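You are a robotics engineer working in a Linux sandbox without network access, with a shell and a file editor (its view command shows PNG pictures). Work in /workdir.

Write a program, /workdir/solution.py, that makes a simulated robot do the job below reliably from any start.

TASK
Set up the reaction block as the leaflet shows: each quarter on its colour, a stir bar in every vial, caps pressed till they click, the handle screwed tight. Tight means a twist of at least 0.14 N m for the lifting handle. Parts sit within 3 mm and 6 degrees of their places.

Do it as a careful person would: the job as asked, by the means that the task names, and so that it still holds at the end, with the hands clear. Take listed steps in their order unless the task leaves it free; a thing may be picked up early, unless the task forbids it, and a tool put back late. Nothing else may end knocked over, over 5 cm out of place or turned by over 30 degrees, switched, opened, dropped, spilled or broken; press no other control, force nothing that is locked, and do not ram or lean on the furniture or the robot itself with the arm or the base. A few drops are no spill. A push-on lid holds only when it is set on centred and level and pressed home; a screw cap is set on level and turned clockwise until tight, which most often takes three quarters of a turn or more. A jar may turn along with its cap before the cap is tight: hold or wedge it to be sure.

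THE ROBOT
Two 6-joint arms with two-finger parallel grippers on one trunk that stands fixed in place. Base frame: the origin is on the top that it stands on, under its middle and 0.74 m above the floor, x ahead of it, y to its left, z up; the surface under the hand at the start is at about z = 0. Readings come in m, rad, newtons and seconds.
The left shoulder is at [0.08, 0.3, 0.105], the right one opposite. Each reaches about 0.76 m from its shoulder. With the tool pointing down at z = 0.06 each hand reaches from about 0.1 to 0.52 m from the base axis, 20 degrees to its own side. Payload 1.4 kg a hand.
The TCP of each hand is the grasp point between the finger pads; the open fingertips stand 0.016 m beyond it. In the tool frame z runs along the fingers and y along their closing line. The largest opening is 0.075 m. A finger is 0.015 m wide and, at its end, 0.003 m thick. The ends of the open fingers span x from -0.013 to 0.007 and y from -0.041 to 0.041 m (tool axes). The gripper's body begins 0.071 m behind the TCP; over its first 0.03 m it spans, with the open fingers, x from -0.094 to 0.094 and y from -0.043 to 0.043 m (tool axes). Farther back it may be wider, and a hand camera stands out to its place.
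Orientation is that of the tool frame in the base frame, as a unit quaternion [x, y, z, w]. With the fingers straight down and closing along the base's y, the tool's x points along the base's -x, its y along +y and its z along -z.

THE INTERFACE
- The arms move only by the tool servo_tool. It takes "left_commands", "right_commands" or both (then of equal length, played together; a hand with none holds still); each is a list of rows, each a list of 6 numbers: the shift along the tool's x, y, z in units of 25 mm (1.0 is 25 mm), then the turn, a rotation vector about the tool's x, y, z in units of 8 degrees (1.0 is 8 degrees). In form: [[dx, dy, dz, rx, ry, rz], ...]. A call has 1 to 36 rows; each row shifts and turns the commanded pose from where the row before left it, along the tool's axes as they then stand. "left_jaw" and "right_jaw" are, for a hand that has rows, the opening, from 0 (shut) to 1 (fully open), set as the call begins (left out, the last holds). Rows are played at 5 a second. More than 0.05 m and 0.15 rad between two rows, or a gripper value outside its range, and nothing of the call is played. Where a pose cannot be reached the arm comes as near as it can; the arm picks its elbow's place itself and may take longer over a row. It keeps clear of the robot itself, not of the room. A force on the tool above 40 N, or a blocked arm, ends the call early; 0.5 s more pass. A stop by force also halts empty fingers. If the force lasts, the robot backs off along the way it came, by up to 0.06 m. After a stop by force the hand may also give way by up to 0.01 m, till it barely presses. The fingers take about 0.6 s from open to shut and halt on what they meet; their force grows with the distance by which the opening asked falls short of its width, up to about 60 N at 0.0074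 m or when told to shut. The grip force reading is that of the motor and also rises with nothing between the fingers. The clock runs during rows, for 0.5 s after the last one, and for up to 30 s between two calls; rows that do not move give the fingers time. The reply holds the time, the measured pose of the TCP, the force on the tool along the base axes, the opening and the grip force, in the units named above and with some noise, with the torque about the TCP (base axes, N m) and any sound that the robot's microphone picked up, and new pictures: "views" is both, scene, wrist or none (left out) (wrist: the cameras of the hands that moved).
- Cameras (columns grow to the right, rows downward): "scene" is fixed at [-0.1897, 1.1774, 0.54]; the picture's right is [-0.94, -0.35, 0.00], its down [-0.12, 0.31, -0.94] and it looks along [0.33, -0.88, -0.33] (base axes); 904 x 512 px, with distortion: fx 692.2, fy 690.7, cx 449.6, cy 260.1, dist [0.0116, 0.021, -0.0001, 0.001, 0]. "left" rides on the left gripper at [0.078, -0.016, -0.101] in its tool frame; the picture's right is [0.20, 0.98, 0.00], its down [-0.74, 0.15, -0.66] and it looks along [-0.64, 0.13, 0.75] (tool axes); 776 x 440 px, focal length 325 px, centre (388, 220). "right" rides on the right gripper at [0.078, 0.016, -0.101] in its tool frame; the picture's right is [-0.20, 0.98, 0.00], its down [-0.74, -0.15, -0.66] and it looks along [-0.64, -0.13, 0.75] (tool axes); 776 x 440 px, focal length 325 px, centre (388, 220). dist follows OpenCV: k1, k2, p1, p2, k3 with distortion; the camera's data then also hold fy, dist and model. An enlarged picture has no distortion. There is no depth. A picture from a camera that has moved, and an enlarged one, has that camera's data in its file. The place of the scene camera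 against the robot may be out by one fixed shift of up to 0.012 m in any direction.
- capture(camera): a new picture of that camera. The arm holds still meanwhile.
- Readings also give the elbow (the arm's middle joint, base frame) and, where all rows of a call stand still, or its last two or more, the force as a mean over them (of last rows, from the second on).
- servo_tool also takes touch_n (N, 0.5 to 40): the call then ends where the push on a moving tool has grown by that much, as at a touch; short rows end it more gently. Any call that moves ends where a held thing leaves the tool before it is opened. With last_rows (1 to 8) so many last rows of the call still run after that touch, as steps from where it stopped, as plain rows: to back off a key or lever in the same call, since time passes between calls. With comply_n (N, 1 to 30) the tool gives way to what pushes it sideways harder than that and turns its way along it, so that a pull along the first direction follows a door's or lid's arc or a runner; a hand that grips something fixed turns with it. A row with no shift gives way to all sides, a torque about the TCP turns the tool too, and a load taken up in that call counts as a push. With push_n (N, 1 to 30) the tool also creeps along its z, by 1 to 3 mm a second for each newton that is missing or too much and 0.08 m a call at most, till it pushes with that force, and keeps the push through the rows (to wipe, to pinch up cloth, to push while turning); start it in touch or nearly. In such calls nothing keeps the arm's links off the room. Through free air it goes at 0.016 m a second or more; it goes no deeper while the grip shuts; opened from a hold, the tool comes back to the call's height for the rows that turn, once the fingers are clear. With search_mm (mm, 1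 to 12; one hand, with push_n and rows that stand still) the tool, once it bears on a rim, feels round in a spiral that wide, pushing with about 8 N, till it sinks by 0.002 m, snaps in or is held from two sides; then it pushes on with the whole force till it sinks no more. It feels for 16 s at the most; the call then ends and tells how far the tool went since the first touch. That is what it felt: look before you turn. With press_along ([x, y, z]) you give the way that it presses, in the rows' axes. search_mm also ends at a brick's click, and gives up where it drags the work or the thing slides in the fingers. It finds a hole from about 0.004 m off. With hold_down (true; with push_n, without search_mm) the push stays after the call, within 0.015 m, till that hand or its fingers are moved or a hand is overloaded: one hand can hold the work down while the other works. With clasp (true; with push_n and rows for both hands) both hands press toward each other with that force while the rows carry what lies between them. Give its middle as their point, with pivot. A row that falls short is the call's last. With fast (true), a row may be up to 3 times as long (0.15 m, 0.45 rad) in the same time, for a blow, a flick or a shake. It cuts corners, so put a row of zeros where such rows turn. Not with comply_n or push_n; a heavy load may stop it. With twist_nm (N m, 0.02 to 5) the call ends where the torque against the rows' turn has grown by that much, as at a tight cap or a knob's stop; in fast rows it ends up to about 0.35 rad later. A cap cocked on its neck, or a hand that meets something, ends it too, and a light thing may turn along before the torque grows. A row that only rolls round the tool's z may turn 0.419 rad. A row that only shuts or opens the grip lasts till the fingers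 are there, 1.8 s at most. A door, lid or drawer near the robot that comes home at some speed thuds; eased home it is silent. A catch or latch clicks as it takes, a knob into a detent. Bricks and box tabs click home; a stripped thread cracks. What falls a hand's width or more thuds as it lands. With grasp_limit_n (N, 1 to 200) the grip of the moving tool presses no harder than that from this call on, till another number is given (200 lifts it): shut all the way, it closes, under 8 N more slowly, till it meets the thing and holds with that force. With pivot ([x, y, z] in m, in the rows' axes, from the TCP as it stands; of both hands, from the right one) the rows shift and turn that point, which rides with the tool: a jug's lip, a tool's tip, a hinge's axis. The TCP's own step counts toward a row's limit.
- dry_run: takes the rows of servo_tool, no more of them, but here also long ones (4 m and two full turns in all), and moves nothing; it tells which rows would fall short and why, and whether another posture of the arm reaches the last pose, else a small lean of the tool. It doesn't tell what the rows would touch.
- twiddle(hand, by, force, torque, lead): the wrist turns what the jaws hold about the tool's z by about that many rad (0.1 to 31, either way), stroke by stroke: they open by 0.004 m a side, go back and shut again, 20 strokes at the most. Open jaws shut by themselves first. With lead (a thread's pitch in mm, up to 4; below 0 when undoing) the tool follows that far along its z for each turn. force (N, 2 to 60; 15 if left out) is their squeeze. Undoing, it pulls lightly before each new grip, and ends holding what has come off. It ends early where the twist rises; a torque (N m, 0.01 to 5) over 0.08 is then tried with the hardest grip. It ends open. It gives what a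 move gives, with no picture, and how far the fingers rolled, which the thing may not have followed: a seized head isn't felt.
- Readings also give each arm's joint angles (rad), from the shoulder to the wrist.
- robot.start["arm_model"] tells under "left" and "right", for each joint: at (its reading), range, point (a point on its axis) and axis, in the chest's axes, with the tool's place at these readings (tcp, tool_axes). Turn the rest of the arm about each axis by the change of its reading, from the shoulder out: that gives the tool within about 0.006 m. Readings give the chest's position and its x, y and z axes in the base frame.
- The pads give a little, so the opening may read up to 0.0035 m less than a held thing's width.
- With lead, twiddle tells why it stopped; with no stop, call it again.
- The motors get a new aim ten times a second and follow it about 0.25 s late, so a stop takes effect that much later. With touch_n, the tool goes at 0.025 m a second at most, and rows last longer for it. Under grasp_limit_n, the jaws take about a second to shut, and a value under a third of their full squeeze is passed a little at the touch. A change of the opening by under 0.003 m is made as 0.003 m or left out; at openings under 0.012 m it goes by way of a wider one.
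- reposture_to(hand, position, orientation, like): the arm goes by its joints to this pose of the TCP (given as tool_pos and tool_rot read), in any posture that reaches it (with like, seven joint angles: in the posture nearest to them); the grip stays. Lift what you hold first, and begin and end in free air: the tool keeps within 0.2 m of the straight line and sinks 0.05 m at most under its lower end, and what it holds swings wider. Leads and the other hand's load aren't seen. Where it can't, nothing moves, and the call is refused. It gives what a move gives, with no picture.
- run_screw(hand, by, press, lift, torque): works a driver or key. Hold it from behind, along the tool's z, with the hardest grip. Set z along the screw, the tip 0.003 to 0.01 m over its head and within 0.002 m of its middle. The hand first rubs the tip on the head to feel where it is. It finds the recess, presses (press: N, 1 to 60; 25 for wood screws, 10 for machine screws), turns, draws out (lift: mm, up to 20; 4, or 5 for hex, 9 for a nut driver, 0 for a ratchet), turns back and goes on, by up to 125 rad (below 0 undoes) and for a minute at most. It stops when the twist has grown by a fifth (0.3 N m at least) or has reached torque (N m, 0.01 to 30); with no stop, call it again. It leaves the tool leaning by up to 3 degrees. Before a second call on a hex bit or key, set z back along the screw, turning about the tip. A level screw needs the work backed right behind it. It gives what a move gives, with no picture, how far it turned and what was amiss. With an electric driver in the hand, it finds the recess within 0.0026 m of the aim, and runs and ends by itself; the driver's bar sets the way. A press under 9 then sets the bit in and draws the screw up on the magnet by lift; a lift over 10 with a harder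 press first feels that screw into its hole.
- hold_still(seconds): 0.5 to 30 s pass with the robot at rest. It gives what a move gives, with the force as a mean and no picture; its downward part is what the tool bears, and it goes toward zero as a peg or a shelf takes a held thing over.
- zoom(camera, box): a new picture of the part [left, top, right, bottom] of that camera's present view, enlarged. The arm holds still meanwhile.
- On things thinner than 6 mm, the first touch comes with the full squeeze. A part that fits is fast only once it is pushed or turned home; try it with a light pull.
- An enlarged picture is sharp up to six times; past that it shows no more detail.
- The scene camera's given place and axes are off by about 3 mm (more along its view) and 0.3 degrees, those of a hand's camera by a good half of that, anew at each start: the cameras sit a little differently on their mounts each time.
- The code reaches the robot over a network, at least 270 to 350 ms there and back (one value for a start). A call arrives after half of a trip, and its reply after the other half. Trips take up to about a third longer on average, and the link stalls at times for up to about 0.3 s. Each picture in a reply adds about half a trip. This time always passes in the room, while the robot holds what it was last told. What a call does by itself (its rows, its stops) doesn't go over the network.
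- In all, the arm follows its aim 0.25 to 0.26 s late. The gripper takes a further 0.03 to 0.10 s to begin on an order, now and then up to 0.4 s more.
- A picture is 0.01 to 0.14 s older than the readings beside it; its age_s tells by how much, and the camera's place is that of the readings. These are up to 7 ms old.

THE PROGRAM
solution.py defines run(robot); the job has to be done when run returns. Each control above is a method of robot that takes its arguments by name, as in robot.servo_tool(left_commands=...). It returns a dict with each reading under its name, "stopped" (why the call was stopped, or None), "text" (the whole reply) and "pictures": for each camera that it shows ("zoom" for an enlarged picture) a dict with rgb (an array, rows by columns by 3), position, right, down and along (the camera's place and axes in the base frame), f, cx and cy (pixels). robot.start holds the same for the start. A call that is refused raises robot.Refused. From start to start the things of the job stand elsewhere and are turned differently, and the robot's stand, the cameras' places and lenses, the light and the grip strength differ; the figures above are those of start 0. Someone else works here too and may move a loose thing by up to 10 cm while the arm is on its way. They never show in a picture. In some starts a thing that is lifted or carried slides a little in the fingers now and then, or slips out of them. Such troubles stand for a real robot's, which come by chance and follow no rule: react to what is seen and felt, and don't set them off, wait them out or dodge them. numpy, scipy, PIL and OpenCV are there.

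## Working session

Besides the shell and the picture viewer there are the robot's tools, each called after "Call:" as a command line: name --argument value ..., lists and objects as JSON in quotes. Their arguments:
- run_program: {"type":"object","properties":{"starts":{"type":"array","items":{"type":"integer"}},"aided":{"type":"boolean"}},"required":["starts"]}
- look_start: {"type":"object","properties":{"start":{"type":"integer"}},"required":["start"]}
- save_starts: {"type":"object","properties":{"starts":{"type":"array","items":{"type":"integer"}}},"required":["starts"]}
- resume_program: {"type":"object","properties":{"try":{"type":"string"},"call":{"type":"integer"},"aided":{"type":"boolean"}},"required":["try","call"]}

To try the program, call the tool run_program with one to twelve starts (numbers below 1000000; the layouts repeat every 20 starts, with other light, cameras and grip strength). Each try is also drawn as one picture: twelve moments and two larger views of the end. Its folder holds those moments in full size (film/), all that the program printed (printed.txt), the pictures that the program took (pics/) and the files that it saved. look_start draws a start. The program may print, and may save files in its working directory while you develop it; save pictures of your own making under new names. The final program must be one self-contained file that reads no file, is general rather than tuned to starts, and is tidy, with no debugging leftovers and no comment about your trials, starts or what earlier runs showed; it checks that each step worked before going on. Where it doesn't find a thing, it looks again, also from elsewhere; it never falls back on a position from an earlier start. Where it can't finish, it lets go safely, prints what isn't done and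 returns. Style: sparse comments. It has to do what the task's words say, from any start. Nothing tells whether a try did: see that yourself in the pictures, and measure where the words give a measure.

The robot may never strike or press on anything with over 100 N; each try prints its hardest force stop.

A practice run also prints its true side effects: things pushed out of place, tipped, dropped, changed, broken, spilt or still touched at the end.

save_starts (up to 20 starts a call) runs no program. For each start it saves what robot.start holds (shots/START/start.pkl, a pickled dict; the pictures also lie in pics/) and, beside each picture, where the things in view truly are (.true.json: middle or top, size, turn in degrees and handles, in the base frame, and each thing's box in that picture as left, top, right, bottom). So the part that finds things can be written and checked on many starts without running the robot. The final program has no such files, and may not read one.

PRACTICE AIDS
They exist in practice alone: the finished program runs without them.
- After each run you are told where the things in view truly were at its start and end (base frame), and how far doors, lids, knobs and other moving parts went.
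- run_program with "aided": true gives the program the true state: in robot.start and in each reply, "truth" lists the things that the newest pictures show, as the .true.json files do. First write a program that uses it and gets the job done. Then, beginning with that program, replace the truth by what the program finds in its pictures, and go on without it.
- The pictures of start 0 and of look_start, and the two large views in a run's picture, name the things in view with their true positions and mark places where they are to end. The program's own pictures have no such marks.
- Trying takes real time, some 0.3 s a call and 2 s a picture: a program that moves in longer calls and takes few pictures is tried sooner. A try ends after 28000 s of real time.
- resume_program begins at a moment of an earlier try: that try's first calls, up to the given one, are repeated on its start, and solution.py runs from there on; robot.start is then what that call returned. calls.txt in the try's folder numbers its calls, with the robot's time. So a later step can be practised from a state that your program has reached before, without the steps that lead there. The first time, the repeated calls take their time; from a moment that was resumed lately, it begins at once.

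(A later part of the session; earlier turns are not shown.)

```bash
cd /workdir; ls; wc -l src/*.py; cat build.sh; cat dev/fn.sh; cat dev/state.py; ls runs 2>/dev/null | tail -3
```

```text
__pycache__
build.sh
dev
devlib.py
ed.py
layouts.txt
mont.py
old
pics
rec.py
runs
shots
solution.py
src
start0
view
   143 src/a_kin.py
   287 src/b_shapes.py
    81 src/c_view.py
   190 src/d_fit.py
    55 src/dbg.py
   237 src/e_arm.py
   144 src/f_room.py
   299 src/g_find.py
   168 src/h_cell.py
   254 src/i_plan.py
   567 src/j_job.py
  2425 total
#!/bin/bash
# build.sh EXTRA... : concatenates src/[a-z]_*.py and the extras into solution.py
cd /workdir; cat src/[a-z]_*.py "$@" > solution.py; python3 -m py_compile solution.py && wc -l solution.py
show () 
{ 
    awk -v a=$2 -v b=$3 '{n=substr($1,2)+0; if(n>=a && n<=b) print}' runs/${RUN:-016}_start$1/log.txt | cut -c1-${4:-190}
}
import sys; sys.path.insert(0,'/workdir'); sys.path.insert(0,'/workdir/dev')
import pickle, solution
from solution import *
def state(f): return solution._U(open(f,'rb')).load()
def light(d):
    import os, rec
    f=d+'/light.pkl'
    if not os.path.exists(f): pickle.dump([r[:4] for r in rec.load(d)],open(f,'wb'))
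    return pickle.load(open(f,'rb'))
016_start37
016_start38
016_start39
```

```bash
cd /workdir; cat src/j_job.py
```

```text
class Moved(Trouble):
    pass


class Hopeless(Exception):
    pass


def postures(part):
    """Poses from which to fit a resting part, how far it may lean off each, and their weights. A cap may lie aslant on a board's edge."""
    if not isinstance(part.shape, Cap) or part.T[2, 2] < 0.85:
        return [(part.T, None, 1)]
    leaning = lambda v: pose(part.middle, turn(v)) @ pose(-part.shape.middle)
    return [(leaning(0 * EZ), DEG, 1.06), (part.T, None, 1)] + [(leaning(v), None, 1) for v in heading(np.arange(5) * 72 * DEG) * 17 * DEG]


class Watch(Cell):
    """Keeps track of the parts: on the table, in the hand and on the holder."""

    def near(self, point, reach):
        return [p for p in self.parts if not isinstance(p.shape, Leaflet) and norm(p.middle - point) < reach + p.shape.bound]

    def stack(self):
        return [self.stirrer] + [seat.part for seats in self.steps.values() for seat in seats if seat.part]

    def marks(self):
        return [p for p in self.stack() if not isinstance(p.shape, Bar)]

    def places(self, centre=None, reach=9):
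        P = FLOOR_GRID + 0.003 * EZ
        P = P[(P[:, 0] > 0.09) & (radius(P - (0 if centre is None else centre)) < reach)]
        return P[self.distance(P[:, None] + 0.01 * EZ, [p for p in self.parts[2:] if not p.seat], -1) > 0.004]

    def take_stock(self, views):
        places = self.places()
        for shape in self.shapes:
            missing = shape.count - sum(p.shape is shape for p in self.parts)
            if missing:
                self.parts += detect(shape, views, [p for p in self.parts if not isinstance(p.shape, Leaflet)], places)[:missing]

    def inspect(self, arm, part, earlier=()):
        """Measures a part that is at rest, and the hand against it."""
        view, before = self.look(arm, part.middle + barrel(part.shape.bound + 0.015, [-0.01 * EZ, 0.01 * EZ])), part.T
        views, others, fits = [*earlier, view], [p for p in self.near(part.middle, 0.12) if p is not part], []
        loose = np.array([0.0006, 0.12 * DEG]) * (0.3 + norm(views[0].joints[0] - arm.q))
        for T, lean, bonus in postures(part):
            for v in views:
                v.place(v.expected)
            part.T = part.expected = T
            part.doubt = part.resting_doubt(0.01, lean)
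            part.T = shifted(T, best_shift(views[:1], [part], others, 0.014, np.eye(3)[:2], 29)[0])
            if earlier:
                view.nudge(np.r_[-best_shift([view], [part], others, 0.01, view.cam[:3, :2].T)[0], 0, 0, 0])
            adjust(views, [part], others, 0.003, loose)
            fits.append((closeness(views) * bonus, part.T, view.cam, agreement(view.traces)[0]))
        _, part.T, cam, match = max(fits, key=lambda fit: fit[0])
        part.expected, part.fits = None, fits
        view.place(cam)
        log('inspect', type(part.shape).__name__, match, change(before, part.T) * 1e3, tr(part))
        shot(view, 'inspect')
        if match < 0.42:
            part.T = before
            self.seek(arm, part)
            raise Moved("a part was not where it had been")
        arm.align(view)
        return view

    def seek(self, arm, part, fell=False):
        """Looks for a part round where it was last seen. One that is not found is struck off the list."""
        views, centre, found = [self.look(arm)], part.middle * [1, 1, 0], None
        others = [p for p in self.near(centre, 0.3) if p is not part]
        for k in range(3):
            q, eyes = self.viewpoints(arm, centre, (0.26, 0.3, 0.34), 0.025, 0.11)
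            if not len(q):
                break
            novelty = norm(eyes[:, None] - [v.eye for v in views]).min(1).clip(0, 0.1) - 0.03 * self.dimness(eyes, centre + 0.03 * EZ, [part])
            for goal in q[np.argsort(0.02 * norm(q - arm.angles) - novelty)[:3]]:
                with contextlib.suppress(Trouble):
                    self.travel(arm, goal)
                    views.append(self.look(arm))
                    break
            if not fell or part.shape.paint == "label":
                found = next(iter(detect(part.shape, views, others, self.places(centre, 0.14))), None)
            if k and not found and part.shape.paint != "label":
                found = fallen(part.shape, views, others, centre)
            log('seek', k, found and (found.middle, np.degrees(tilt_of(found.T)), round(found.match, 2)), REC.truth(found or part))
            shot(views[-1], 'seek')
            if found:
                part.T = found.T
                return True
        self.parts.remove(part)
        return False

    def doubt_grip(self, part, loose=1):
        tool, sway = part.holder.tool, min(part.shape.sway * loose, 6 * DEG)
        doubt = np.diag(np.array([0.002 * loose, 0.001, 0.003 * loose, sway / 2, sway, sway / 2]) ** 2)
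        part.doubt = moved_doubt(doubt, tool[:3, :3], part.T[:3, 3] - put(tool, 0.008 * EZ))

    def check_grip(self, view, part, others=()):
        """Measures the part in the hand. If it fits badly, tries whether it has slid and turned between the pads."""
        if isinstance(part.shape, Bar):
            part.match = part.points = 0
            return
        start, arm = part.local, part.holder
        self.doubt_grip(part)
        adjust([view], [part], others, 0.003)
        best = part.match * part.points * 1.15 + 2, part.match, part.local if part.match > 0.4 else start, part.expected
        if part.match < 0.66 and part.points > 15:
            tries = []
            for angle in np.array([0, -5, 5, -10, 10, -16, 16, -23, 23, -30, 30]) * DEG:
                part.local = pose(0.008 * EZ, about(1, angle)) @ pose(-0.008 * EZ) @ start
                part.T = shifted(part.T, best_shift([view], [part], others, 0.009, arm.tool[:3, [0, 2]].T)[0])
                part.expected = part.local
                self.doubt_grip(part, 2)
                adjust([view], [part], others, 0.002)
                tries.append(round(part.match, 2))
                if part.match > max(0.6, best[1] + 0.03 + 0.1 * abs(angle)) and part.match * part.points > best[0]:
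                    best = part.match * part.points * 0.9, part.match, part.local, part.local
            log('SLID?', tries, best[1], change(start, best[2]) * 1e3)
        _, part.match, part.local, part.expected = best
        arm.used = arm.used.moved_to(inv(part.local))

    def align(self, view, reach, loose=()):
        """Measures the hand's camera against what is on the holder, and with that some loose parts."""
        marks, arm = self.marks(), view.arm
        before, load = {p: p.local for p in [*marks, *loose]}, [arm.held] if arm.held else []
        if reach > 0.004:
            view.nudge(np.r_[-best_shift([view], marks, load, 2 * reach)[0], 0, 0, 0])
        adjust([view], [*marks, *loose], load, min(reach, 0.004), (reach * 0.7, 0.4 * DEG))
        match, count = agreement(t for t in view.traces if t.part in marks)
        log('align', match, count, 'cam', change(arm.tool, view.tool) * 1e3)
        if match < 0.4:
            shot(view, 'lost')
            for p, local in before.items():
                p.local = local
            self.follow_holder(arm)
            raise Moved("the holder was not where it had been")
        for p in marks[1:]:
            p.seat.confine()
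        arm.align(view)

    def look_at_seat(self, arm, seat, part, wide=False):
        if wide or seat.below.part is self.stirrer:
            around = put(self.stirrer.T, RIM * EZ) + barrel(0.08, [0 * EZ])
        else:
            around = put(seat.T, seat.entry * EZ) + barrel(0.045, [0 * EZ])
        return self.look(arm, np.vstack([around, put(part.T, skin(part.shape))]))

    def register(self, arm, seat, reach, wide=False):
        """Measures the seat and the part in the hand in one picture."""
        view, before = self.look_at_seat(arm, seat, arm.held, wide), arm.held.local
        self.align(view, reach)
        traces = view.traces
        self.check_grip(view, arm.held, self.marks())
        view.traces = view.traces + traces
        log('held', arm.held.match, arm.held.points, change(before, arm.held.local) * 1e3, tr(arm.held, seat.below.part))
        shot(view, 'register')

    def follow_holder(self, arm):
        """Looks whether the stirrer has been pushed, and if so where to."""
        centre, stack, marks, load = self.stirrer.T, self.stack(), self.marks(), [arm.held] if arm.held else []
        arm.drift, before, fits = np.zeros(6), {p: p.T for p in stack}, []
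        self.withdraw(arm)
        view = self.look_down(arm, put(centre, RIM * EZ), 0.2, stack)
        for T in (centre, holder_guess(view, centre, [p.shape.paint for p in stack])):
            view.update()
            cam = view.cam
            for p in stack:
                p.T = T @ inv(centre) @ before[p]
            view.nudge(np.r_[-best_shift([view], marks, load, 0.012)[0], 0, 0, 0])
            adjust([view], marks, load, 0.004, (0.005, 1.5 * DEG))
            fits.append((agreement(view.traces)[0] + 0.08 * (T is centre), cam @ inv(view.cam) @ self.stirrer.T))
        match, T = max(fits, key=lambda fit: fit[0])
        T = pose(put(T, RIM * EZ) * [1, 1, 0] + centre[2, 3] * EZ, about(2, yaw_of(T)))
        log('follow holder', [round(f[0], 2) for f in fits], change(centre, T) * 1e3)
        shot(view, 'follow')
        for p in stack:
            p.T = (T @ inv(centre) if match > 0.58 else np.eye(4)) @ before[p]

    def sits(self, view, seat, part):
        """Measures a part that has been let go. Tells whether it rests in its seat."""
        start, fits = shifted(part.T, (seat.T - part.T)[2, 3] * EZ), []
        part.T, part.doubt = start, doubts(0.0015, 2.5 * DEG, part.shape.spin, 0.003)
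        self.align(view, 0.004, [part])
        fits.append((part.match + 0.08, part.points, part.T))
        for lean in [0 * EZ, *heading(np.arange(4) * np.pi / 2) * 5 * DEG] if part.match < 0.8 else []:
            part.T, part.doubt = nudged(start, np.r_[0.004 * EZ, lean]), doubts(0.003, 5 * DEG, part.shape.spin, 0.003)
            adjust([view], [part], self.marks(), 0.003, (0.0002, 0.05 * DEG))
            fits.append((part.match, part.points, part.T))
        part.match, part.points, part.T = max(fits, key=lambda fit: fit[0])
        off = inv(seat.T) @ part.T
        log('verify', off[:3, 3] * 1e3, np.degrees([tilt_of(off), yaw_of(off)]), [round(f[0], 2) for f in fits], part.points, REC.truth(part))
        shot(view, 'verify')
        low, level = (0.002, 3 * DEG) if isinstance(part.shape, (Ring, Quarter)) else (0.003, 5.5 * DEG)
        return part.match > 0.5 and part.points > 20 and off[2, 3] < low and tilt_of(off) < level and radius(off[:3, 3]) < 0.003

    def verify(self, arm, seat, part):
        if self.sits(self.look_at_seat(arm, seat, part), seat, part):
            return
        if self.sits(self.look_down(arm, put(seat.T, seat.entry * EZ), part.shape.bound + 0.03, [part]), seat, part):
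            return
        if part.match < 0.5:
            self.seek(arm, part, True)
        raise Trouble("a part did not come to rest in its seat")

    def floor_contrast(self, view, vial):
        """How uneven the vial's floor looks through its mouth."""
        P = grid(np.arange(-10, 11) * 1e-3, np.arange(-10, 11) * 1e-3, [0.004])
        eye = put(inv(vial.T), view.eye)
        P = put(vial.T, P[(radius(P) < 0.0095) & (radius(P + (eye - P) * (Vial.height - 0.004) / eye[2]) < 0.0115)])
        P = P[view.open_at(view.pixel(P)) & ~hidden(P, view.eye, [(p.shape, p.T) for p in self.marks() if isinstance(p.shape, Handle)])]
        light = tones(view.sample(view.pixel(P), cv2.GaussianBlur(view.smooth, (0, 0), view.f / 800)))[:, 0]
        log('floor points', len(P), np.degrees(np.arccos(unit(eye)[2])))
        return np.ptp(np.percentile(light, [4, 96])) if len(P) > 60 else 0.0

    def verify_bar(self, arm, seat, part):
        """Looks into the vial, and round about if it seems empty."""
        vial = seat.below.part
        part.T = vial.T @ pose(0.005 * EZ)
        view = self.look_down(arm, part.middle, 0.04, [vial, part])
        self.align(view, 0.005)
        contrast = self.floor_contrast(view, vial)
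        log('bar', contrast, REC.truth(part))
        shot(view, 'bar')
        if contrast < 0.2:
            if self.seek(arm, part, True):
                raise Trouble("a stir bar missed its vial")
            self.parts.append(part)


class Job(Watch):
    def prepare(self):
        self.find_stirrer()
        self.learn_arms()
        self.parts.append(find_leaflet(self.views, self.stirrer) or Part(Leaflet(), pose(self.stirrer.T[:3, 3] + 0.14 * EX)))
        self.steps = leaflet_steps(self.stirrer)
        shapes = dict.fromkeys(seat.shape for seats in self.steps.values() for seat in seats)
        self.shapes = sorted(shapes, key=lambda shape: (shape.paint == "label", isinstance(shape, (Probe, Bar))))
        self.take_stock(self.views)
        self.level = level_map(self.views, [p for p in self.parts if p.shape.paint != "label" and p is not self.parts[1]])
        for part in self.parts:
            if isinstance(part.shape, (Probe, Handle)):
                self.fixtures.append(Part(Post(0.006, 0.03 if isinstance(part.shape, Probe) else 0.014), pose(part.T[:3, 3])))
            log('found', type(part.shape).__name__, part.middle * 1e3, np.degrees(tilt_of(part.T)))
        self.ground = 0.012

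    def take(self, part, move):
        arm, grip, shape, tcp = move.arm, move.grip, part.shape, np.zeros(3)
        arm.drift, start, twist, rise = np.zeros(6), part.middle, inv(part.T) @ move.source, source(part).rise
        grasp = lambda back: shifted(part.T @ twist @ grip.T, (part.T @ twist)[:3, :3] @ grip.back * back)
        arm.aim = grasp(0)

        def inspect(*earlier):
            view = self.inspect(arm, part, earlier)
            if differ(arm.aim, grasp(0), 0.006, 5 * DEG):
                station = source(part)
                station.poses = (part.T @ twist)[None]
                if norm(start - part.middle) > 0.015 or rate(self, arm, part, station, [grip])[0][0] > move.cost + 1.5:
                    raise Moved("a part had shifted")
            return view

        views = [inspect()] if self.approach(arm, grasp(HOVER), part.middle, grip.opening) else []
        self.travel(arm, inverse(arm.base, grasp(HOVER)), grip.opening)
        inspect(*views)
        arm.glide(grasp(0.022))
        arm.settle(grasp(0.022), within=0.0015)
        arm.glide(grasp(0), 0.008, free=False)
        miss = arm.miss(grasp(0), tcp)
        if norm(miss) < 0.006:
            arm.settle(grasp(0), within=0.0016, tries=2)
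        off = put(inv(arm.tool), grasp(0)[:3, 3])
        log('at grasp', miss * 1e3, arm.miss(grasp(0), tcp) * 1e3, arm.wrench)
        if norm(off) < 0.004:
            arm.grip(0, grasp_limit_n=shape.squeeze)
            log('gap', arm.gap, grip.width)
        if not -0.0045 < arm.gap - grip.width < 0.003:
            arm.grip(grip.opening)
            arm.glide(grasp(HOVER))
            raise Trouble("the grip failed")
        part.T = arm.tool @ pose(off * [1, 0, 1]) @ inv(grip.T)
        part.hand_to(arm)
        arm.held, arm.held_gap, arm.used, part.tried = part, arm.gap, grip, None
        arm.glide(shifted(arm.tool, rise * (part.T[:3, 2] if isinstance(shape, Probe) and part.T[2, 2] > 0.9 else EZ)))

    def release(self, arm):
        part, grip = arm.held, arm.used
        back = part.T[:3, :3] @ grip.back
        part.hand_to(None)
        arm.held = None
        arm.grip(grip.opening)
        arm.glide(shifted(arm.tool, back * HOVER))

    def holding(self, arm, station):
        """The best pose for the part in the hand at that station."""
        cost, poses = rate(self, arm, arm.held, station, [arm.used])
        if not np.isfinite(cost[0]):
            raise Trouble("the place is out of reach with this grip")
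        arm.aim = poses[0] @ arm.used.T
        return poses[0]

    def weigh_up(self, arm):
        view = self.look(arm, arm.held.middle + barrel(arm.held.shape.bound + 0.015, [-0.01 * EZ, 0.01 * EZ]))
        self.check_grip(view, arm.held, [p for p in self.near(arm.held.middle, 0.1) if p is not arm.held])
        log('in hand', arm.held.match, arm.held.points, tr(arm.held))
        shot(view, 'in hand')

    def put_down(self, arm, station):
        part, T = arm.held, self.holding(arm, station)
        self.travel(arm, inverse(arm.base, shifted(T, station.rise * EZ) @ inv(part.local)))
        self.weigh_up(arm)
        T = self.holding(arm, station)
        self.travel(arm, inverse(arm.base, shifted(T, station.rise * EZ) @ inv(part.local)))
        arm.glide(shifted(T, 0.008 * EZ) @ inv(part.local))
        for depth in (0.003, 0.006, 0.009):
            goal = shifted(T, -depth * EZ) @ inv(part.local)
            arm.glide(goal, 0.004, free=False)
            log('put down', depth, arm.miss(goal, np.zeros(3)) * 1e3, arm.wrench)
            if arm.miss(goal, np.zeros(3))[2] > 0.003:
                break
        arm.relax()
        self.release(arm)
        part.T = station.after.poses[0]

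    def empty(self, arm):
        """Puts down what the hand holds."""
        part = arm.held
        spots = self.free_spots([part])
        stations = rests(part.shape, spots, 0) + rests(part.shape, spots, 180) * (not isinstance(part.shape, Bar))
        costs = [rate(self, arm, part, s, [arm.used])[0][0] + 6 * ramp(s.after.poses[0, 2, 2], 1, 0.9) + 2 * (s.after is not s) for s in stations]
        if not np.isfinite(min(costs, default=np.inf)):
            raise Trouble("there is no place to put a part down")
        self.put_down(arm, stations[np.argmin(costs)])

    def recover(self, arm):
        """Looks for the part that the hand has lost."""
        part = arm.held
        part.hand_to(None)
        arm.held = None
        log('LOST', type(part.shape).__name__, part.middle * 1e3)
        part.T = shifted(part.T, min(0, 0.003 - underside(part.shape, part.T)) * EZ)
        arm.grip(arm.used.opening)
        self.withdraw(arm)
        self.seek(arm, part, True)

    def line_up(self, arm, seat, aside):
        """Brings the part in the hand over its seat. Returns the tool's pose for each height of the part above that."""
        part, station = arm.held, seat.station()
        spin = pose(part.shape.bias * EX) @ inv(seat.T) @ (self.first_stroke if isinstance(seat.shape, Handle) else self.holding)(arm, station)
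        over = lambda height: shifted(seat.T @ spin, height * EZ + aside * np.cross(arm.aim[:3, 1], EZ)) @ inv(part.local)
        planned = over(station.rise)
        if self.approach(arm, planned, put(self.stirrer.T, RIM * EZ)):
            self.register(arm, seat, 0.006, True)
        for k, height in enumerate([station.rise] + [seat.entry + 0.004] * 3):
            if differ(planned, over(station.rise), 0.012, 7 * DEG):
                raise Moved("the part slid in the fingers")
            if not k:
                self.travel(arm, inverse(arm.base, over(height)))
            arm.settle(over(height), part.local[:3, 3], 0.0015, 2)
            before = arm.miss(over(height), part.local[:3, 3])
            self.register(arm, seat, 0.002 if k else 0.005)
            miss = arm.miss(over(height), part.local[:3, 3])
            log('line up', k, miss * 1e3, np.degrees(change(arm.tool, over(height))[3:]))
            if k and norm(miss - before) < 0.001:
                break
        arm.settle(over(height), part.local[:3, 3], 0.0007, 5)
        return over

    def sink(self, arm, over, height, push=0):
        """Lowers the part to that height, and stirs it about if it catches. Returns the height that it has got to."""
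        reached = lambda: arm.miss(over(0), arm.held.local[:3, 3])[2]
        arm.glide(over(height), 0.005, free=False, push=push)
        for size in (0.0015, 0.003):
            log('sink', height, arm.miss(over(0), arm.held.local[:3, 3]) * 1e3, arm.wrench)
            if reached() > height + 0.003:
                ring = heading(np.arange(13) * np.pi / 4) * size * ramp(np.arange(13), 12, 9)[:, None]
                path = inverse(arm.base, np.array([shifted(over(reached()), d) for d in ring]))
                arm.follow(path, 0.004, free=False, push=min((reached() - height) / 0.003, 2.5))
                arm.glide(over(height), 0.005, free=False, push=push)
            else:
                break
        return reached()

    def lower(self, arm, seat, over):
        """Brings the part into the mouth of its seat, and on as far as the fingers can follow. Tells whether it is in."""
        shape, early, inside = seat.shape, arm.used.early, seat.entry - 0.003
        if isinstance(shape, Bar):
            arm.settle(over(0), arm.held.local[:3, 3])
            log('bar over', arm.miss(over(0), arm.held.local[:3, 3]) * 1e3)
            return norm(arm.miss(over(0), arm.held.local[:3, 3])) < 0.003
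        height = self.sink(arm, over, max(seat.entry - shape.lead, early))
        if early + 0.002 < height < inside and shape.fall:
            height = self.sink(arm, over, early, 0.7)
        log('lowered', height)
        return height < min(inside, shape.fall or 1)

    def enter(self, arm, seat, aside=0):
        for attempt in range(9 if isinstance(seat.shape, (Handle, Probe)) else 4):
            try:
                over = self.line_up(arm, seat, aside)
                if self.lower(arm, seat, over):
                    arm.held.tried = seat
                    return over
                arm.glide(over(seat.station().rise), free=False)
                if attempt:
                    raise Trouble("a part caught on its seat")
            except Moved as moved:
                log('TROUBLE', moved)
            except Trouble as trouble:
                log('TROUBLE', trouble)
                arm.failed.append(arm.aim)
                self.withdraw(arm)
                self.weigh_up(arm)
        raise Trouble("a part did not go in")

    def insert(self, arm, seat):
        part = arm.held
        if isinstance(part.shape, Cap):
            self.click_on(arm, seat)
        elif isinstance(part.shape, Handle):
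            self.screw(arm, self.enter(arm, seat))
        else:
            self.enter(arm, seat)
            if not isinstance(part.shape, Bar):
                arm.relax()
        self.release(arm)
        if isinstance(part.shape, Bar):
            self.verify_bar(arm, seat, part)
        elif not isinstance(part.shape, (Handle, Cap)):
            self.verify(arm, seat, part)
        part.seat, seat.part = seat, part
        if not isinstance(part.shape, Bar):
            seat.confine()

    def press(self, arm, over, clicks):
        """Bears straight down, harder and harder till it clicks, and steers against the hand's sliding aside."""
        point, steer = arm.held.local[:3, 3], np.zeros(6)
        height = lambda: arm.miss(over(0), point)[2]
        for force in (4, 7, 10, 13, 16, 20, 24, 28):
            if self.clicks > clicks or height() < -0.009:
                break
            q = inverse(arm.base, over(height()))
            arm.bear(arm.motor_angles(q), arm.give(q, force * DOWN, point) + force * steer)
            steer += 0.6 * (inverse(arm.base, over(height())) - arm.angles) / max(force, 6)
            log('press', force, arm.miss(over(0), point) * 1e3, np.degrees(change(over(0), arm.tool)[3:]), arm.wrench, arm.gap)
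        arm.relax()

    def click_on(self, arm, seat):
        """Presses the cap on. One that does not click is lifted off, and tried again a little to either side."""
        clicks = self.clicks
        for aside in (0, 0, 0.0025, -0.0025):
            over = self.enter(arm, seat, aside)
            self.press(arm, over, clicks)
            if self.clicks > clicks:
                return
            log('TROUBLE no click')
            arm.glide(over(seat.station().rise), free=False)
        raise Trouble("a cap did not click")

    def strokes(self, arm, T, local):
        """Turns of the handle, running clockwise, over the widest range that is free."""
        angles = np.arange(180, -181, -5) * DEG
        tools = T @ pose(R=about(2, angles)) @ inv(local)
        q = inverse(arm.base, tools)
        good = (arm.leeway(q) > 0.04) & (abs(q[:, 4]) < 0.7)
        good[good] = self.clearance(arm, q[good], arm.used.opening, skip=[arm.held]) > 0.004
        runs = [list(run) for ok, run in itertools.groupby(range(len(q)), good.__getitem__) if ok]
        return angles[min(runs, key=lambda run: abs(np.array(run) - 36).min())] if runs else angles[36:37]

    def first_stroke(self, arm, station):
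        T = self.holding(arm, station)
        angles = self.strokes(arm, T, arm.held.local)
        station.poses = T @ pose(R=about(2, angles[angles < max(61 * DEG, angles[-1] + DEG)][:6]))
        return self.holding(arm, station)

    def screw(self, arm, over):
        """Turns the handle, stroke by stroke, till the twist stops it twice running, the second time with a fresh grip."""
        local, T = arm.held.local, over(0) @ arm.held.local
        angles = self.strokes(arm, T, local)
        turned = lambda: yaw_of(inv(T) @ arm.held.T)
        path = lambda angles: inverse(arm.base, shifted(T, 0.002 * EZ) @ pose(R=about(2, angles)) @ inv(local))
        stroke, total, stalls = angles[angles < max(1e-3, angles[-1] + DEG)][:28], 0, 0
        log('strokes', np.degrees(angles[[0, -1]]), arm.held.T[:3, 3] * 1e3)
        while total < 50 and stalls < 5:
            arm.follow(path(stroke), 0.012 if stalls else 0.025, free=False, push=1, twist_nm=0.2)
            gain = stroke[0] - turned()
            stalls = ((stalls if gain < 20 * DEG else 0) + 1) * ("torque" in (arm.stopped or ""))
            total += max(gain, 0.3)
            log('stroke', total / 2 / np.pi, np.degrees(gain), (arm.held.T - T)[:3, 3] * 1e3, arm.wrench, arm.gap)
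            if stalls > 1 and total > 5 * np.pi:
                return arm.relax()
            stroke = angles[max(0, abs(angles).argmin() - 8):][:28]
            arm.grip(arm.used.opening)
            arm.follow(path(np.linspace(turned(), stroke[0], 20)))
            arm.grip(0, grasp_limit_n=Handle.squeeze)
        self.release(arm)
        raise Hopeless("the handle jammed on its thread") if stalls else Trouble("the handle did not get tight")

    def fetch(self, seat):
        """Takes a part for the seat, and brings it there or to a place on the way."""
        loose = lambda: [p for p in self.parts if p.shape is seat.shape and not p.seat]
        for aside in (14, -14):
            if not loose():
                self.survey(aside)
                self.take_stock(self.views)
        if not loose():
            raise Hopeless("a part was not found")
        part, move = plan(self, [p for p in loose() if p.astray()] or loose(), seat.station())
        log('PLAN', type(seat.shape).__name__, seat.shape.paint, move.cost, move.arm.name, part.middle * 1e3, 'tilt', np.degrees(np.arccos(-move.grip.T[2, 2])),
            '' if move.station.final else 'relay', move.station.poses[0][:3, 3] * 1e3)
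        if not np.isfinite(move.cost):
            raise Hopeless("a part is out of reach")
        self.take(part, move)
        if move.station.final:
            self.insert(move.arm, seat)
        else:
            self.put_down(move.arm, move.station)

    def fill(self, seat):
        failure = "a part could not be seated"
        for _ in range(12):
            holding = [arm for arm in self.arms if arm.held]
            try:
                try:
                    self.empty(*holding) if holding else self.fetch(seat)
                except Slipped:
                    self.recover(*[arm for arm in self.arms if arm.held])
            except Trouble as trouble:
                failure = trouble
                log('TROUBLE', trouble)
                for arm in self.arms:
                    if arm.aim is not None and not isinstance(trouble, Moved):
                        arm.failed.append(arm.aim)
            for arm in self.arms:
                arm.aim = None
            if seat.part:
                return
        raise Hopeless(failure)

    def work(self):
        self.prepare()
        for seats in self.steps.values():
            while not all(seat.part for seat in seats):
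                checkpoint(self)
                self.fill(hardest(self, [seat for seat in seats if not seat.part]))

    def stand_down(self):
        """Leaves both hands empty and clear of the work."""
        for arm in self.arms:
            for step in (self.empty, self.empty, self.release):
                with contextlib.suppress(Trouble, Slipped):
                    if arm.held:
                        step(arm)
        for arm in self.arms:
            with contextlib.suppress(Trouble):
                self.park(arm)


def run(robot):
    job = Job(robot)
    try:
        job.work()
    except (Trouble, Hopeless) as reason:
        log(traceback.format_exc())
        undone = [name for name, seats in job.steps.items() if not all(seat.part for seat in seats)]
        print(f"Stopped because {reason}. Not done: {', '.join(undone) or 'any of the steps'}.")
    finally:
        job.stand_down()
```

```bash
cd /workdir; cat src/a_kin.py src/e_arm.py
```

```text
import contextlib
import copy
import functools
import itertools

import cv2
import numpy as np
from scipy.optimize import least_squares
from scipy.spatial.transform import Rotation

DEG = np.pi / 180
EX, EY, EZ = np.eye(3)

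# Arm joints: azimuth, shoulder, elbow, wrist pitch, wrist yaw, roll.
SHOULDER = (0.02, 0.1051)
UPPER, FORE, WRIST, TOOL = 0.264, (0.245, 0.06), 0.074, np.array([0.044, 0, 0.1663])
LOW = np.array([-2.5, -1.2, 0.72, -1.5, -1.45, -2.05])
HIGH = np.array([2.5, 2.0, 3.0, 1.536, 1.45, 2.05])
TOOL_AXES = np.array([[0.0, 0, 1], [0, 1, 0], [-1, 0, 0]])


def unit(v):
    return v / np.maximum(np.linalg.norm(v, axis=-1, keepdims=True), 1e-12)


def norm(v):
    return np.linalg.norm(v, axis=-1)


def wrap(a):
    return (a + np.pi) % (2 * np.pi) - np.pi


def grid(*axes):
    return np.stack(np.meshgrid(*axes, indexing="ij"), -1).reshape(-1, len(axes)).astype(float)


def turn(v):
    return cv2.Rodrigues(np.asarray(v, float))[0]


def turn_of(R):
    return Rotation.from_matrix(R).as_rotvec()


def about(axis, angle):
    c, s = np.cos(angle), np.sin(angle)
    i, j = (axis + 1) % 3, (axis + 2) % 3
    R = np.zeros(np.shape(angle) + (3, 3))
    R[..., axis, axis] = 1
    R[..., i, i] = R[..., j, j] = c
    R[..., j, i], R[..., i, j] = s, -s
    return R


def pose(p=(0, 0, 0), R=np.eye(3)):
    T = np.zeros(np.broadcast_shapes(np.shape(p)[:-1], np.shape(R)[:-2]) + (4, 4))
    T[..., :3, :3], T[..., :3, 3], T[..., 3, 3] = R, p, 1
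    return T


def spins(step, span=360):
    return pose(R=about(2, np.arange(0, span, step) * DEG))


def inv(T):
    return np.linalg.inv(T)


def put(T, P):
    return P @ np.swapaxes(T[..., :3, :3], -1, -2) + (T[..., None, :3, 3] if T.ndim > 2 else T[:3, 3])


def shifted(T, d):
    T = T.copy()
    T[..., :3, 3] += d
    return T


def nudged(T, x):
    return pose(T[:3, 3] + x[:3], turn(x[3:]) @ T[:3, :3])


def change(A, B):
    return np.r_[B[:3, 3] - A[:3, 3], turn_of(B[:3, :3] @ A[:3, :3].T)]


def differ(A, B, shift, angle):
    return norm(change(A, B) / np.repeat([shift, angle], 3)) > 1


def yaw_of(T):
    return np.arctan2(T[1, 0], T[0, 0])


def tilt_of(T):
    return np.arccos(np.clip(T[2, 2], -1, 1))


def heading(a):
    return np.stack([np.cos(a), np.sin(a), 0 * a], -1)


def links(base, q):
    """Poses of upper arm, forearm, wrist link and tool for joint angles q (..., 6)."""
    q = np.asarray(q, float)
    Z = about(2, q[..., 0])
    upper = pose(base + Z @ [SHOULDER[0], 0, SHOULDER[1]], Z @ about(1, q[..., 1]))
    fore = upper @ pose([0, 0, UPPER], about(1, q[..., 2] - np.pi / 2))
    wrist = fore @ pose([FORE[0], 0, FORE[1]], about(1, q[..., 3]))
    hand = wrist @ pose([WRIST, 0, 0], about(2, q[..., 4]) @ about(0, q[..., 5]))
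    return upper, fore, wrist, hand @ pose(TOOL_AXES @ TOOL, TOOL_AXES)


def forward(base, q):
    return links(base, q)[3]


def inverse(base, T):
    W = T[..., :3, 3] - T[..., :3, :3] @ TOOL - base
    azimuth = np.arctan2(W[..., 1], W[..., 0])
    M = about(2, -azimuth) @ T[..., :3, :3] @ TOOL_AXES.T
    pitch = np.arctan2(-M[..., 2, 0], M[..., 0, 0])
    r = np.hypot(W[..., 0], W[..., 1]) - SHOULDER[0] - WRIST * np.cos(pitch)
    h = W[..., 2] - SHOULDER[1] + WRIST * np.sin(pitch)
    fore = np.hypot(*FORE)
    bend = np.arccos(np.clip((r * r + h * h - UPPER ** 2 - fore ** 2) / (2 * UPPER * fore), -1, 1))
    shoulder = np.arctan2(r, h) - np.arctan2(fore * np.sin(bend), UPPER + fore * np.cos(bend))
    elbow = bend + np.arctan2(FORE[1], FORE[0])
    return np.stack([azimuth, shoulder, elbow, wrap(pitch - shoulder - elbow + np.pi / 2),
                     np.arcsin(np.clip(M[..., 1, 0], -1, 1)), np.arctan2(-M[..., 1, 2], M[..., 1, 1])], -1)


def leeway(q):
    return np.minimum(q - LOW, HIGH - q).min(-1)


def aimed(base, p, tilt=0.0, roll=0.0, side=0.0):
    """Tool pose at p, leaning away from the arm's base by tilt and to its left by side."""
    Z = about(2, np.arctan2(p[1] - base[1], p[0] - base[0]))
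    return pose(p, Z @ about(1, -tilt) @ about(0, side) @ np.diag([-1.0, 1, -1]) @ about(2, roll))




DOWN, CLOCKWISE = -np.eye(6)[[2, 5]]
# Doubt about each joint's zero, its sag under gravity and its play, and about the camera's mount.
MODEL_DOUBT = np.r_[[3 * DEG] * 6, np.array([1e-4, 0.04, 0.04, 0.15, 0.4, 0.2]) * DEG, np.array([0.06] + [0.03] * 5) * DEG,
                    [0.0015] * 3, [0.25 * DEG] * 3]
MODEL_USUAL = np.r_[np.zeros(6), np.array([0, 0.07, 0.04, 0.3, 0.7, 0.3]) * DEG, np.array([0.12] + [0.03] * 5) * DEG, np.zeros(6)]


def torques(base, q, point, wrench):
    """What a force and a torque at that point do to each joint."""
    upper, fore, wrist, tool = links(base, q)
    yaw_point = put(wrist, EX * WRIST)
    points = np.array([base, upper[:3, 3], fore[:3, 3], wrist[:3, 3], yaw_point, yaw_point])
    axes = np.array([EZ, upper[:3, 1], upper[:3, 1], upper[:3, 1], wrist[:3, 2], tool[:3, 2]])
    return ((np.cross(np.asarray(point)[..., None, :] - points, wrench[:3]) + wrench[3:]) * axes).sum(-1)


def gravity_torques(base, q):
    upper, fore, wrist, tool = links(base, q)
    centres = [(upper + fore)[:3, 3] / 2, (fore + wrist)[:3, 3] / 2, put(wrist, EX * WRIST), put(tool, np.array([-0.035, 0, -0.09]))]
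    masses = np.array([1.2, 1.0, 0.5, 0.9])[:, None] * (np.arange(6) <= np.array([1, 2, 3, 5])[:, None])
    return (masses * torques(base, q, centres, 9.8 * DOWN)).sum(0)


class Model:
    """Where the hand and its camera truly are, given what the motors read."""

    def __init__(self, name, start):
        self.name, self.side = name, 1 if name == "left" else -1
        self.base = np.array([0.06, 0.3 * self.side, 0])
        self.mount = pose([0.0776, -0.016 * self.side, -0.101], about(2, (90 - 11.72 * self.side) * DEG) @ about(0, -41.07 * DEG))
        self.params, self.link, self.drift, self.balance = MODEL_USUAL.copy(), None, np.zeros(6), np.ones(3, np.float32)
        self.read(start)
        picture = start["pictures"][name]
        self.optics, view = (picture["f"], picture["cx"], picture["cy"]), View(picture, self)
        fingers = np.median(view.smooth[cv2.erode(np.uint8(~view.free), np.ones((15, 15))) > 0], axis=0) + 1
        self.balance = np.float32(fingers.mean() / fingers)

    def read(self, reply):
        a = reply[self.name + "_joint angles"]
        self.q = np.array([-self.side * a[0], a[1], a[3], a[4], self.side * (a[5] - np.pi / 2), -self.side * a[6]])
        self.link = self.q if self.link is None else np.clip(self.link, self.q - 0.002, self.q + 0.002)
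        self.gap = reply[self.name + "_finger_gap"]
        self.wrench = np.r_[reply[self.name + "_force"], reply[self.name + "_wrist_torque"]]

    def joints(self):
        return self.q, gravity_torques(self.base, self.q), (self.q - self.link) / 0.002

    def true_angles(self, joints):
        q, torque, play = joints
        return q + self.params[:6] + self.params[6:12] * torque - self.params[12:18] * play + self.drift

    def true_pose(self, joints):
        return forward(self.base, self.true_angles(joints))

    @property
    def angles(self):
        return self.true_angles(self.joints())

    @property
    def tool(self):
        return forward(self.base, self.angles)

    @property
    def lens(self):
        return nudged(self.mount, self.params[18:])


def calibrate(arms, stirrer, sightings):
    """Fits both arms' models and the stirrer's place to the camera poses that were measured against the stirrer."""
    start, n = stirrer.T, len(MODEL_USUAL)
    doubt = np.r_[MODEL_DOUBT, MODEL_DOUBT, 0.1, 0.1, 0.001, 0.1 * DEG, 0.1 * DEG, 1.0]

    def misfit(x):
        for k, arm in enumerate(arms):
            arm.params = MODEL_USUAL + (x * doubt)[k * n:k * n + n]
        stirrer.T = nudged(start, (x * doubt)[-6:])
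        return np.array([weight @ change(arm.true_pose(joints) @ arm.lens, stirrer.T @ seen) for arm, joints, seen, weight in sightings])

    x = np.r_[np.concatenate([arm.params - MODEL_USUAL for arm in arms]), np.zeros(6)] / doubt
    for scale in (30, 10, 4, 4):
        r = misfit(x)
        trust = 1 / np.sqrt(1 + (norm(r) / scale) ** 2)[:, None]
        J = np.array([((misfit(x + 1e-4 * e) - r) * trust).ravel() / 1e-4 for e in np.eye(len(x))]).T
        x = x - np.linalg.solve(J.T @ J + np.eye(len(x)), J.T @ (r * trust).ravel() + x)
    return norm(misfit(x))


def sighting(view, stirrer):
    noise = view.spread * 2 + np.diag(np.repeat([0.0004, 0.08 * DEG], 3) ** 2)
    return view.arm, view.joints, inv(stirrer.T) @ view.cam, np.linalg.inv(np.linalg.cholesky(noise))


FRICTION = np.array([4.7, 8.5, 9.2, 6.5, 4, 4.7]) * 1e-3
LEAST_MOVE = np.array([0.8, 0.8, 0.9, 1.3, 1.8, 4]) * 1e-3
SAG = np.array([0, 0, -0.002, 0, 0, 0])
STIFFNESS = np.array([80, 80, 80, 10, 10, 10])
OPEN = 0.075


class Trouble(Exception):
    pass


class Slipped(Exception):
    pass


def eased(length, step):
    """Marks along a way, with the steps short at its start and shorter still at its end."""
    for n in itertools.count(1):
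        steps = np.minimum(step, np.minimum(0.014 * np.arange(1, n + 1), 0.003 * 2.3 ** np.arange(n)[::-1].clip(0, 9)))
        if steps.sum() >= length:
            return np.r_[0, np.cumsum(steps)] * length / steps.sum()


class Arm(Model):
    """Moves along paths of true joint angles, and learns how far its joints trail their commands."""

    def __init__(self, cell, name):
        super().__init__(name, cell.robot.start)
        self.cell, self.held, self.jaw, self.stopped, self.aim, self.failed = cell, None, OPEN, None, None, []
        self.command, self.strain, self.sense = self.q.copy(), 0, np.zeros(6)
        self.sag, self.friction = SAG.copy(), FRICTION.copy()

    def motor_angles(self, q):
        return q - self.params[:6] - self.params[6:12] * gravity_torques(self.base, q - self.params[:6]) - self.drift

    def leeway(self, q):
        return leeway(q - self.params[:6]) - 0.02

    def give(self, q, wrench, point=np.zeros(3)):
        """How far the joints yield when that point of the tool's frame exerts this force and torque."""
        return torques(self.base, q, put(forward(self.base, q), point), wrench) / STIFFNESS

    def strides(self, path):
        """The shift and the turn of the tool from each point of a path to the next."""
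        tools = forward(self.base, path)
        D = inv(tools[:-1]) @ tools[1:]
        return D[:, :3, 3], turn_of(D[:, :3, :3])

    def play(self, commands, jaw=None, **options):
        if jaw is not None:
            self.jaw, options[self.name + "_jaw"] = jaw, float(np.clip(jaw / OPEN, 0, 1))
        marks = np.vstack([self.command, np.clip(commands, LOW - 0.1 * np.eye(6)[2], HIGH - 0.004)])
        shifts, turns = self.strides(marks)
        splits = np.maximum(norm(shifts) / 0.046, norm(turns) / 0.143).astype(int)
        commands = np.vstack([np.linspace(a, b, n + 2)[1:] for a, b, n in zip(marks, marks[1:], splits)])
        for k in range(0, len(commands), 36):
            shifts, turns = self.strides(np.vstack([self.command, commands[k:k + 36]]))
            reply = self.cell.call("servo_tool", **{self.name + "_commands": np.c_[shifts / 0.025, turns / (8 * DEG)].tolist()}, **options)
            self.command = commands[k:k + 36][-1]
            self.stopped = reply["stopped"] or next((f"out of reach: {reply[key]}" for key in reply if "out of reach" in key), None)
            if self.stopped:
                log('STOPPED', self.stopped[:130])
                self.command, self.strain, self.sense = self.q.copy(), 0, np.zeros(6)
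                break
        if self.held and (self.gap < self.held_gap - 0.005 or "left the tool" in (self.stopped or "")):
            raise Slipped("a part slipped out of the fingers")

    def bear(self, q, strain, step=0.006):
        """Commands these motor angles and some more, whether or not the arm can follow."""
        command, self.strain, self.sense = q + self.sag + strain, strain, np.zeros(6)
        shifts, turns = self.strides(np.array([self.command, command]))
        self.play(np.linspace(self.command, command, 2 + int(max(norm(shifts[0]), 0.25 * norm(turns[0])) / step))[1:])

    def follow(self, path, step=0.035, free=True, push=0, **options):
        path = np.vstack([self.angles, path])
        shifts, turns = self.strides(path)
        effort = np.maximum.reduce([norm(shifts), norm(turns) * 0.28, abs(np.diff(path, axis=0)).max(1) * 0.28])
        time = np.r_[0, np.cumsum(effort + 1e-9)]
        path = np.array([np.interp(eased(time[-1], step), time, column) for column in path.T]).T
        idle = self.q + self.sag
        command = np.clip(self.command - self.strain, idle - 1.5 * self.friction, idle + 1.5 * self.friction)
        commands, rest, sense = [], path[0], np.zeros(6)
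        for q in path[1:]:
            moves = abs(q - rest) > LEAST_MOVE
            sense, rest = np.where(moves, np.sign(q - rest), sense), np.where(moves, q, rest)
            command = np.where(moves, self.motor_angles(q) + self.sag + sense * (self.friction + self.params[12:18]), command)
            self.strain = self.give(q, push * DOWN, self.held.local[:3, 3]) if push else 0
            commands.append(command + self.strain)
        self.sense = np.where(sense, sense, self.sense)
        self.play(np.array(commands), **options)
        if free and not self.stopped:
            self.learn(sense)

    def glide(self, T, step=0.012, **options):
        """Moves the tool in a straight line. Where the wrist is at its end, the tool leans instead."""
        start = self.tool
        d = change(start, T)
        shares = np.linspace(0, 1, 2 + int(max(norm(d[:3]) / 0.005, norm(d[3:]) / 0.03)))[1:]
        tools = np.array([nudged(start, d * s) for s in shares])
        q = inverse(self.base, tools)
        q[:, 3] = np.minimum(q[:, 3], HIGH[3] + self.params[3] - 0.01)
        self.follow(inverse(self.base, pose(tools[:, :3, 3], forward(self.base, q)[:, :3, :3])), step, **options)

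    def miss(self, T, point):
        """How far a point of the tool's frame is from where it would be with the tool at T."""
        return put(self.tool, point) - put(T, point)

    def trim(self, T):
        """Adds what is missing to the command. A joint that has to turn back first crosses most of its band of friction."""
        error = np.clip(inverse(self.base, T) - self.angles, -0.03, 0.03)
        sense = np.sign(error) * (abs(error) > LEAST_MOVE)
        command = self.command + abs(sense) * (0.7 * error + (sense - self.sense) * (0.75 * self.friction + self.params[12:18]))
        self.sense = np.where(sense, sense, self.sense)
        self.play(np.linspace(self.command, command, 3)[1:])

    def settle(self, T, point=np.zeros(3), within=0.001, tries=3):
        for k in range(tries):
            miss = self.miss(T, point)
            if norm(miss * [1, 1, 0.5]) > within:
                (self.glide if norm(miss) > 0.003 and k < 2 else self.trim)(T)

    def relax(self):
        self.bear(self.q, 0, 0.012)

    def grip(self, opening, **options):
        self.play(self.command[None], opening, **options)

    def align(self, view):
        self.drift = self.drift + inverse(self.base, view.tool) - self.true_angles(view.joints)
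        view.update()

    def learn(self, sense):
        surplus = np.clip(self.command - self.q - self.sag - sense * self.friction, -0.007, 0.007) * abs(sense)
        self.sag += 0.5 * surplus
        self.friction = np.clip(self.friction + 0.15 * sense * surplus, 0.5 * FRICTION, 1.6 * FRICTION)
        excess = self.sag - np.clip(self.sag, SAG - 0.006, SAG + 0.006)
        self.sag, self.command = self.sag - excess, self.command - excess

    def wariness(self, tools):
        """Added costs for tool poses like those at which something has gone wrong."""
        return sum(0.9 * ramp(norm(((tools - T)[..., :3, :] * [1, 1, 1, 8]).reshape(tools.shape[:-2] + (12,))), 0.7, 0.2) for T in self.failed)
```

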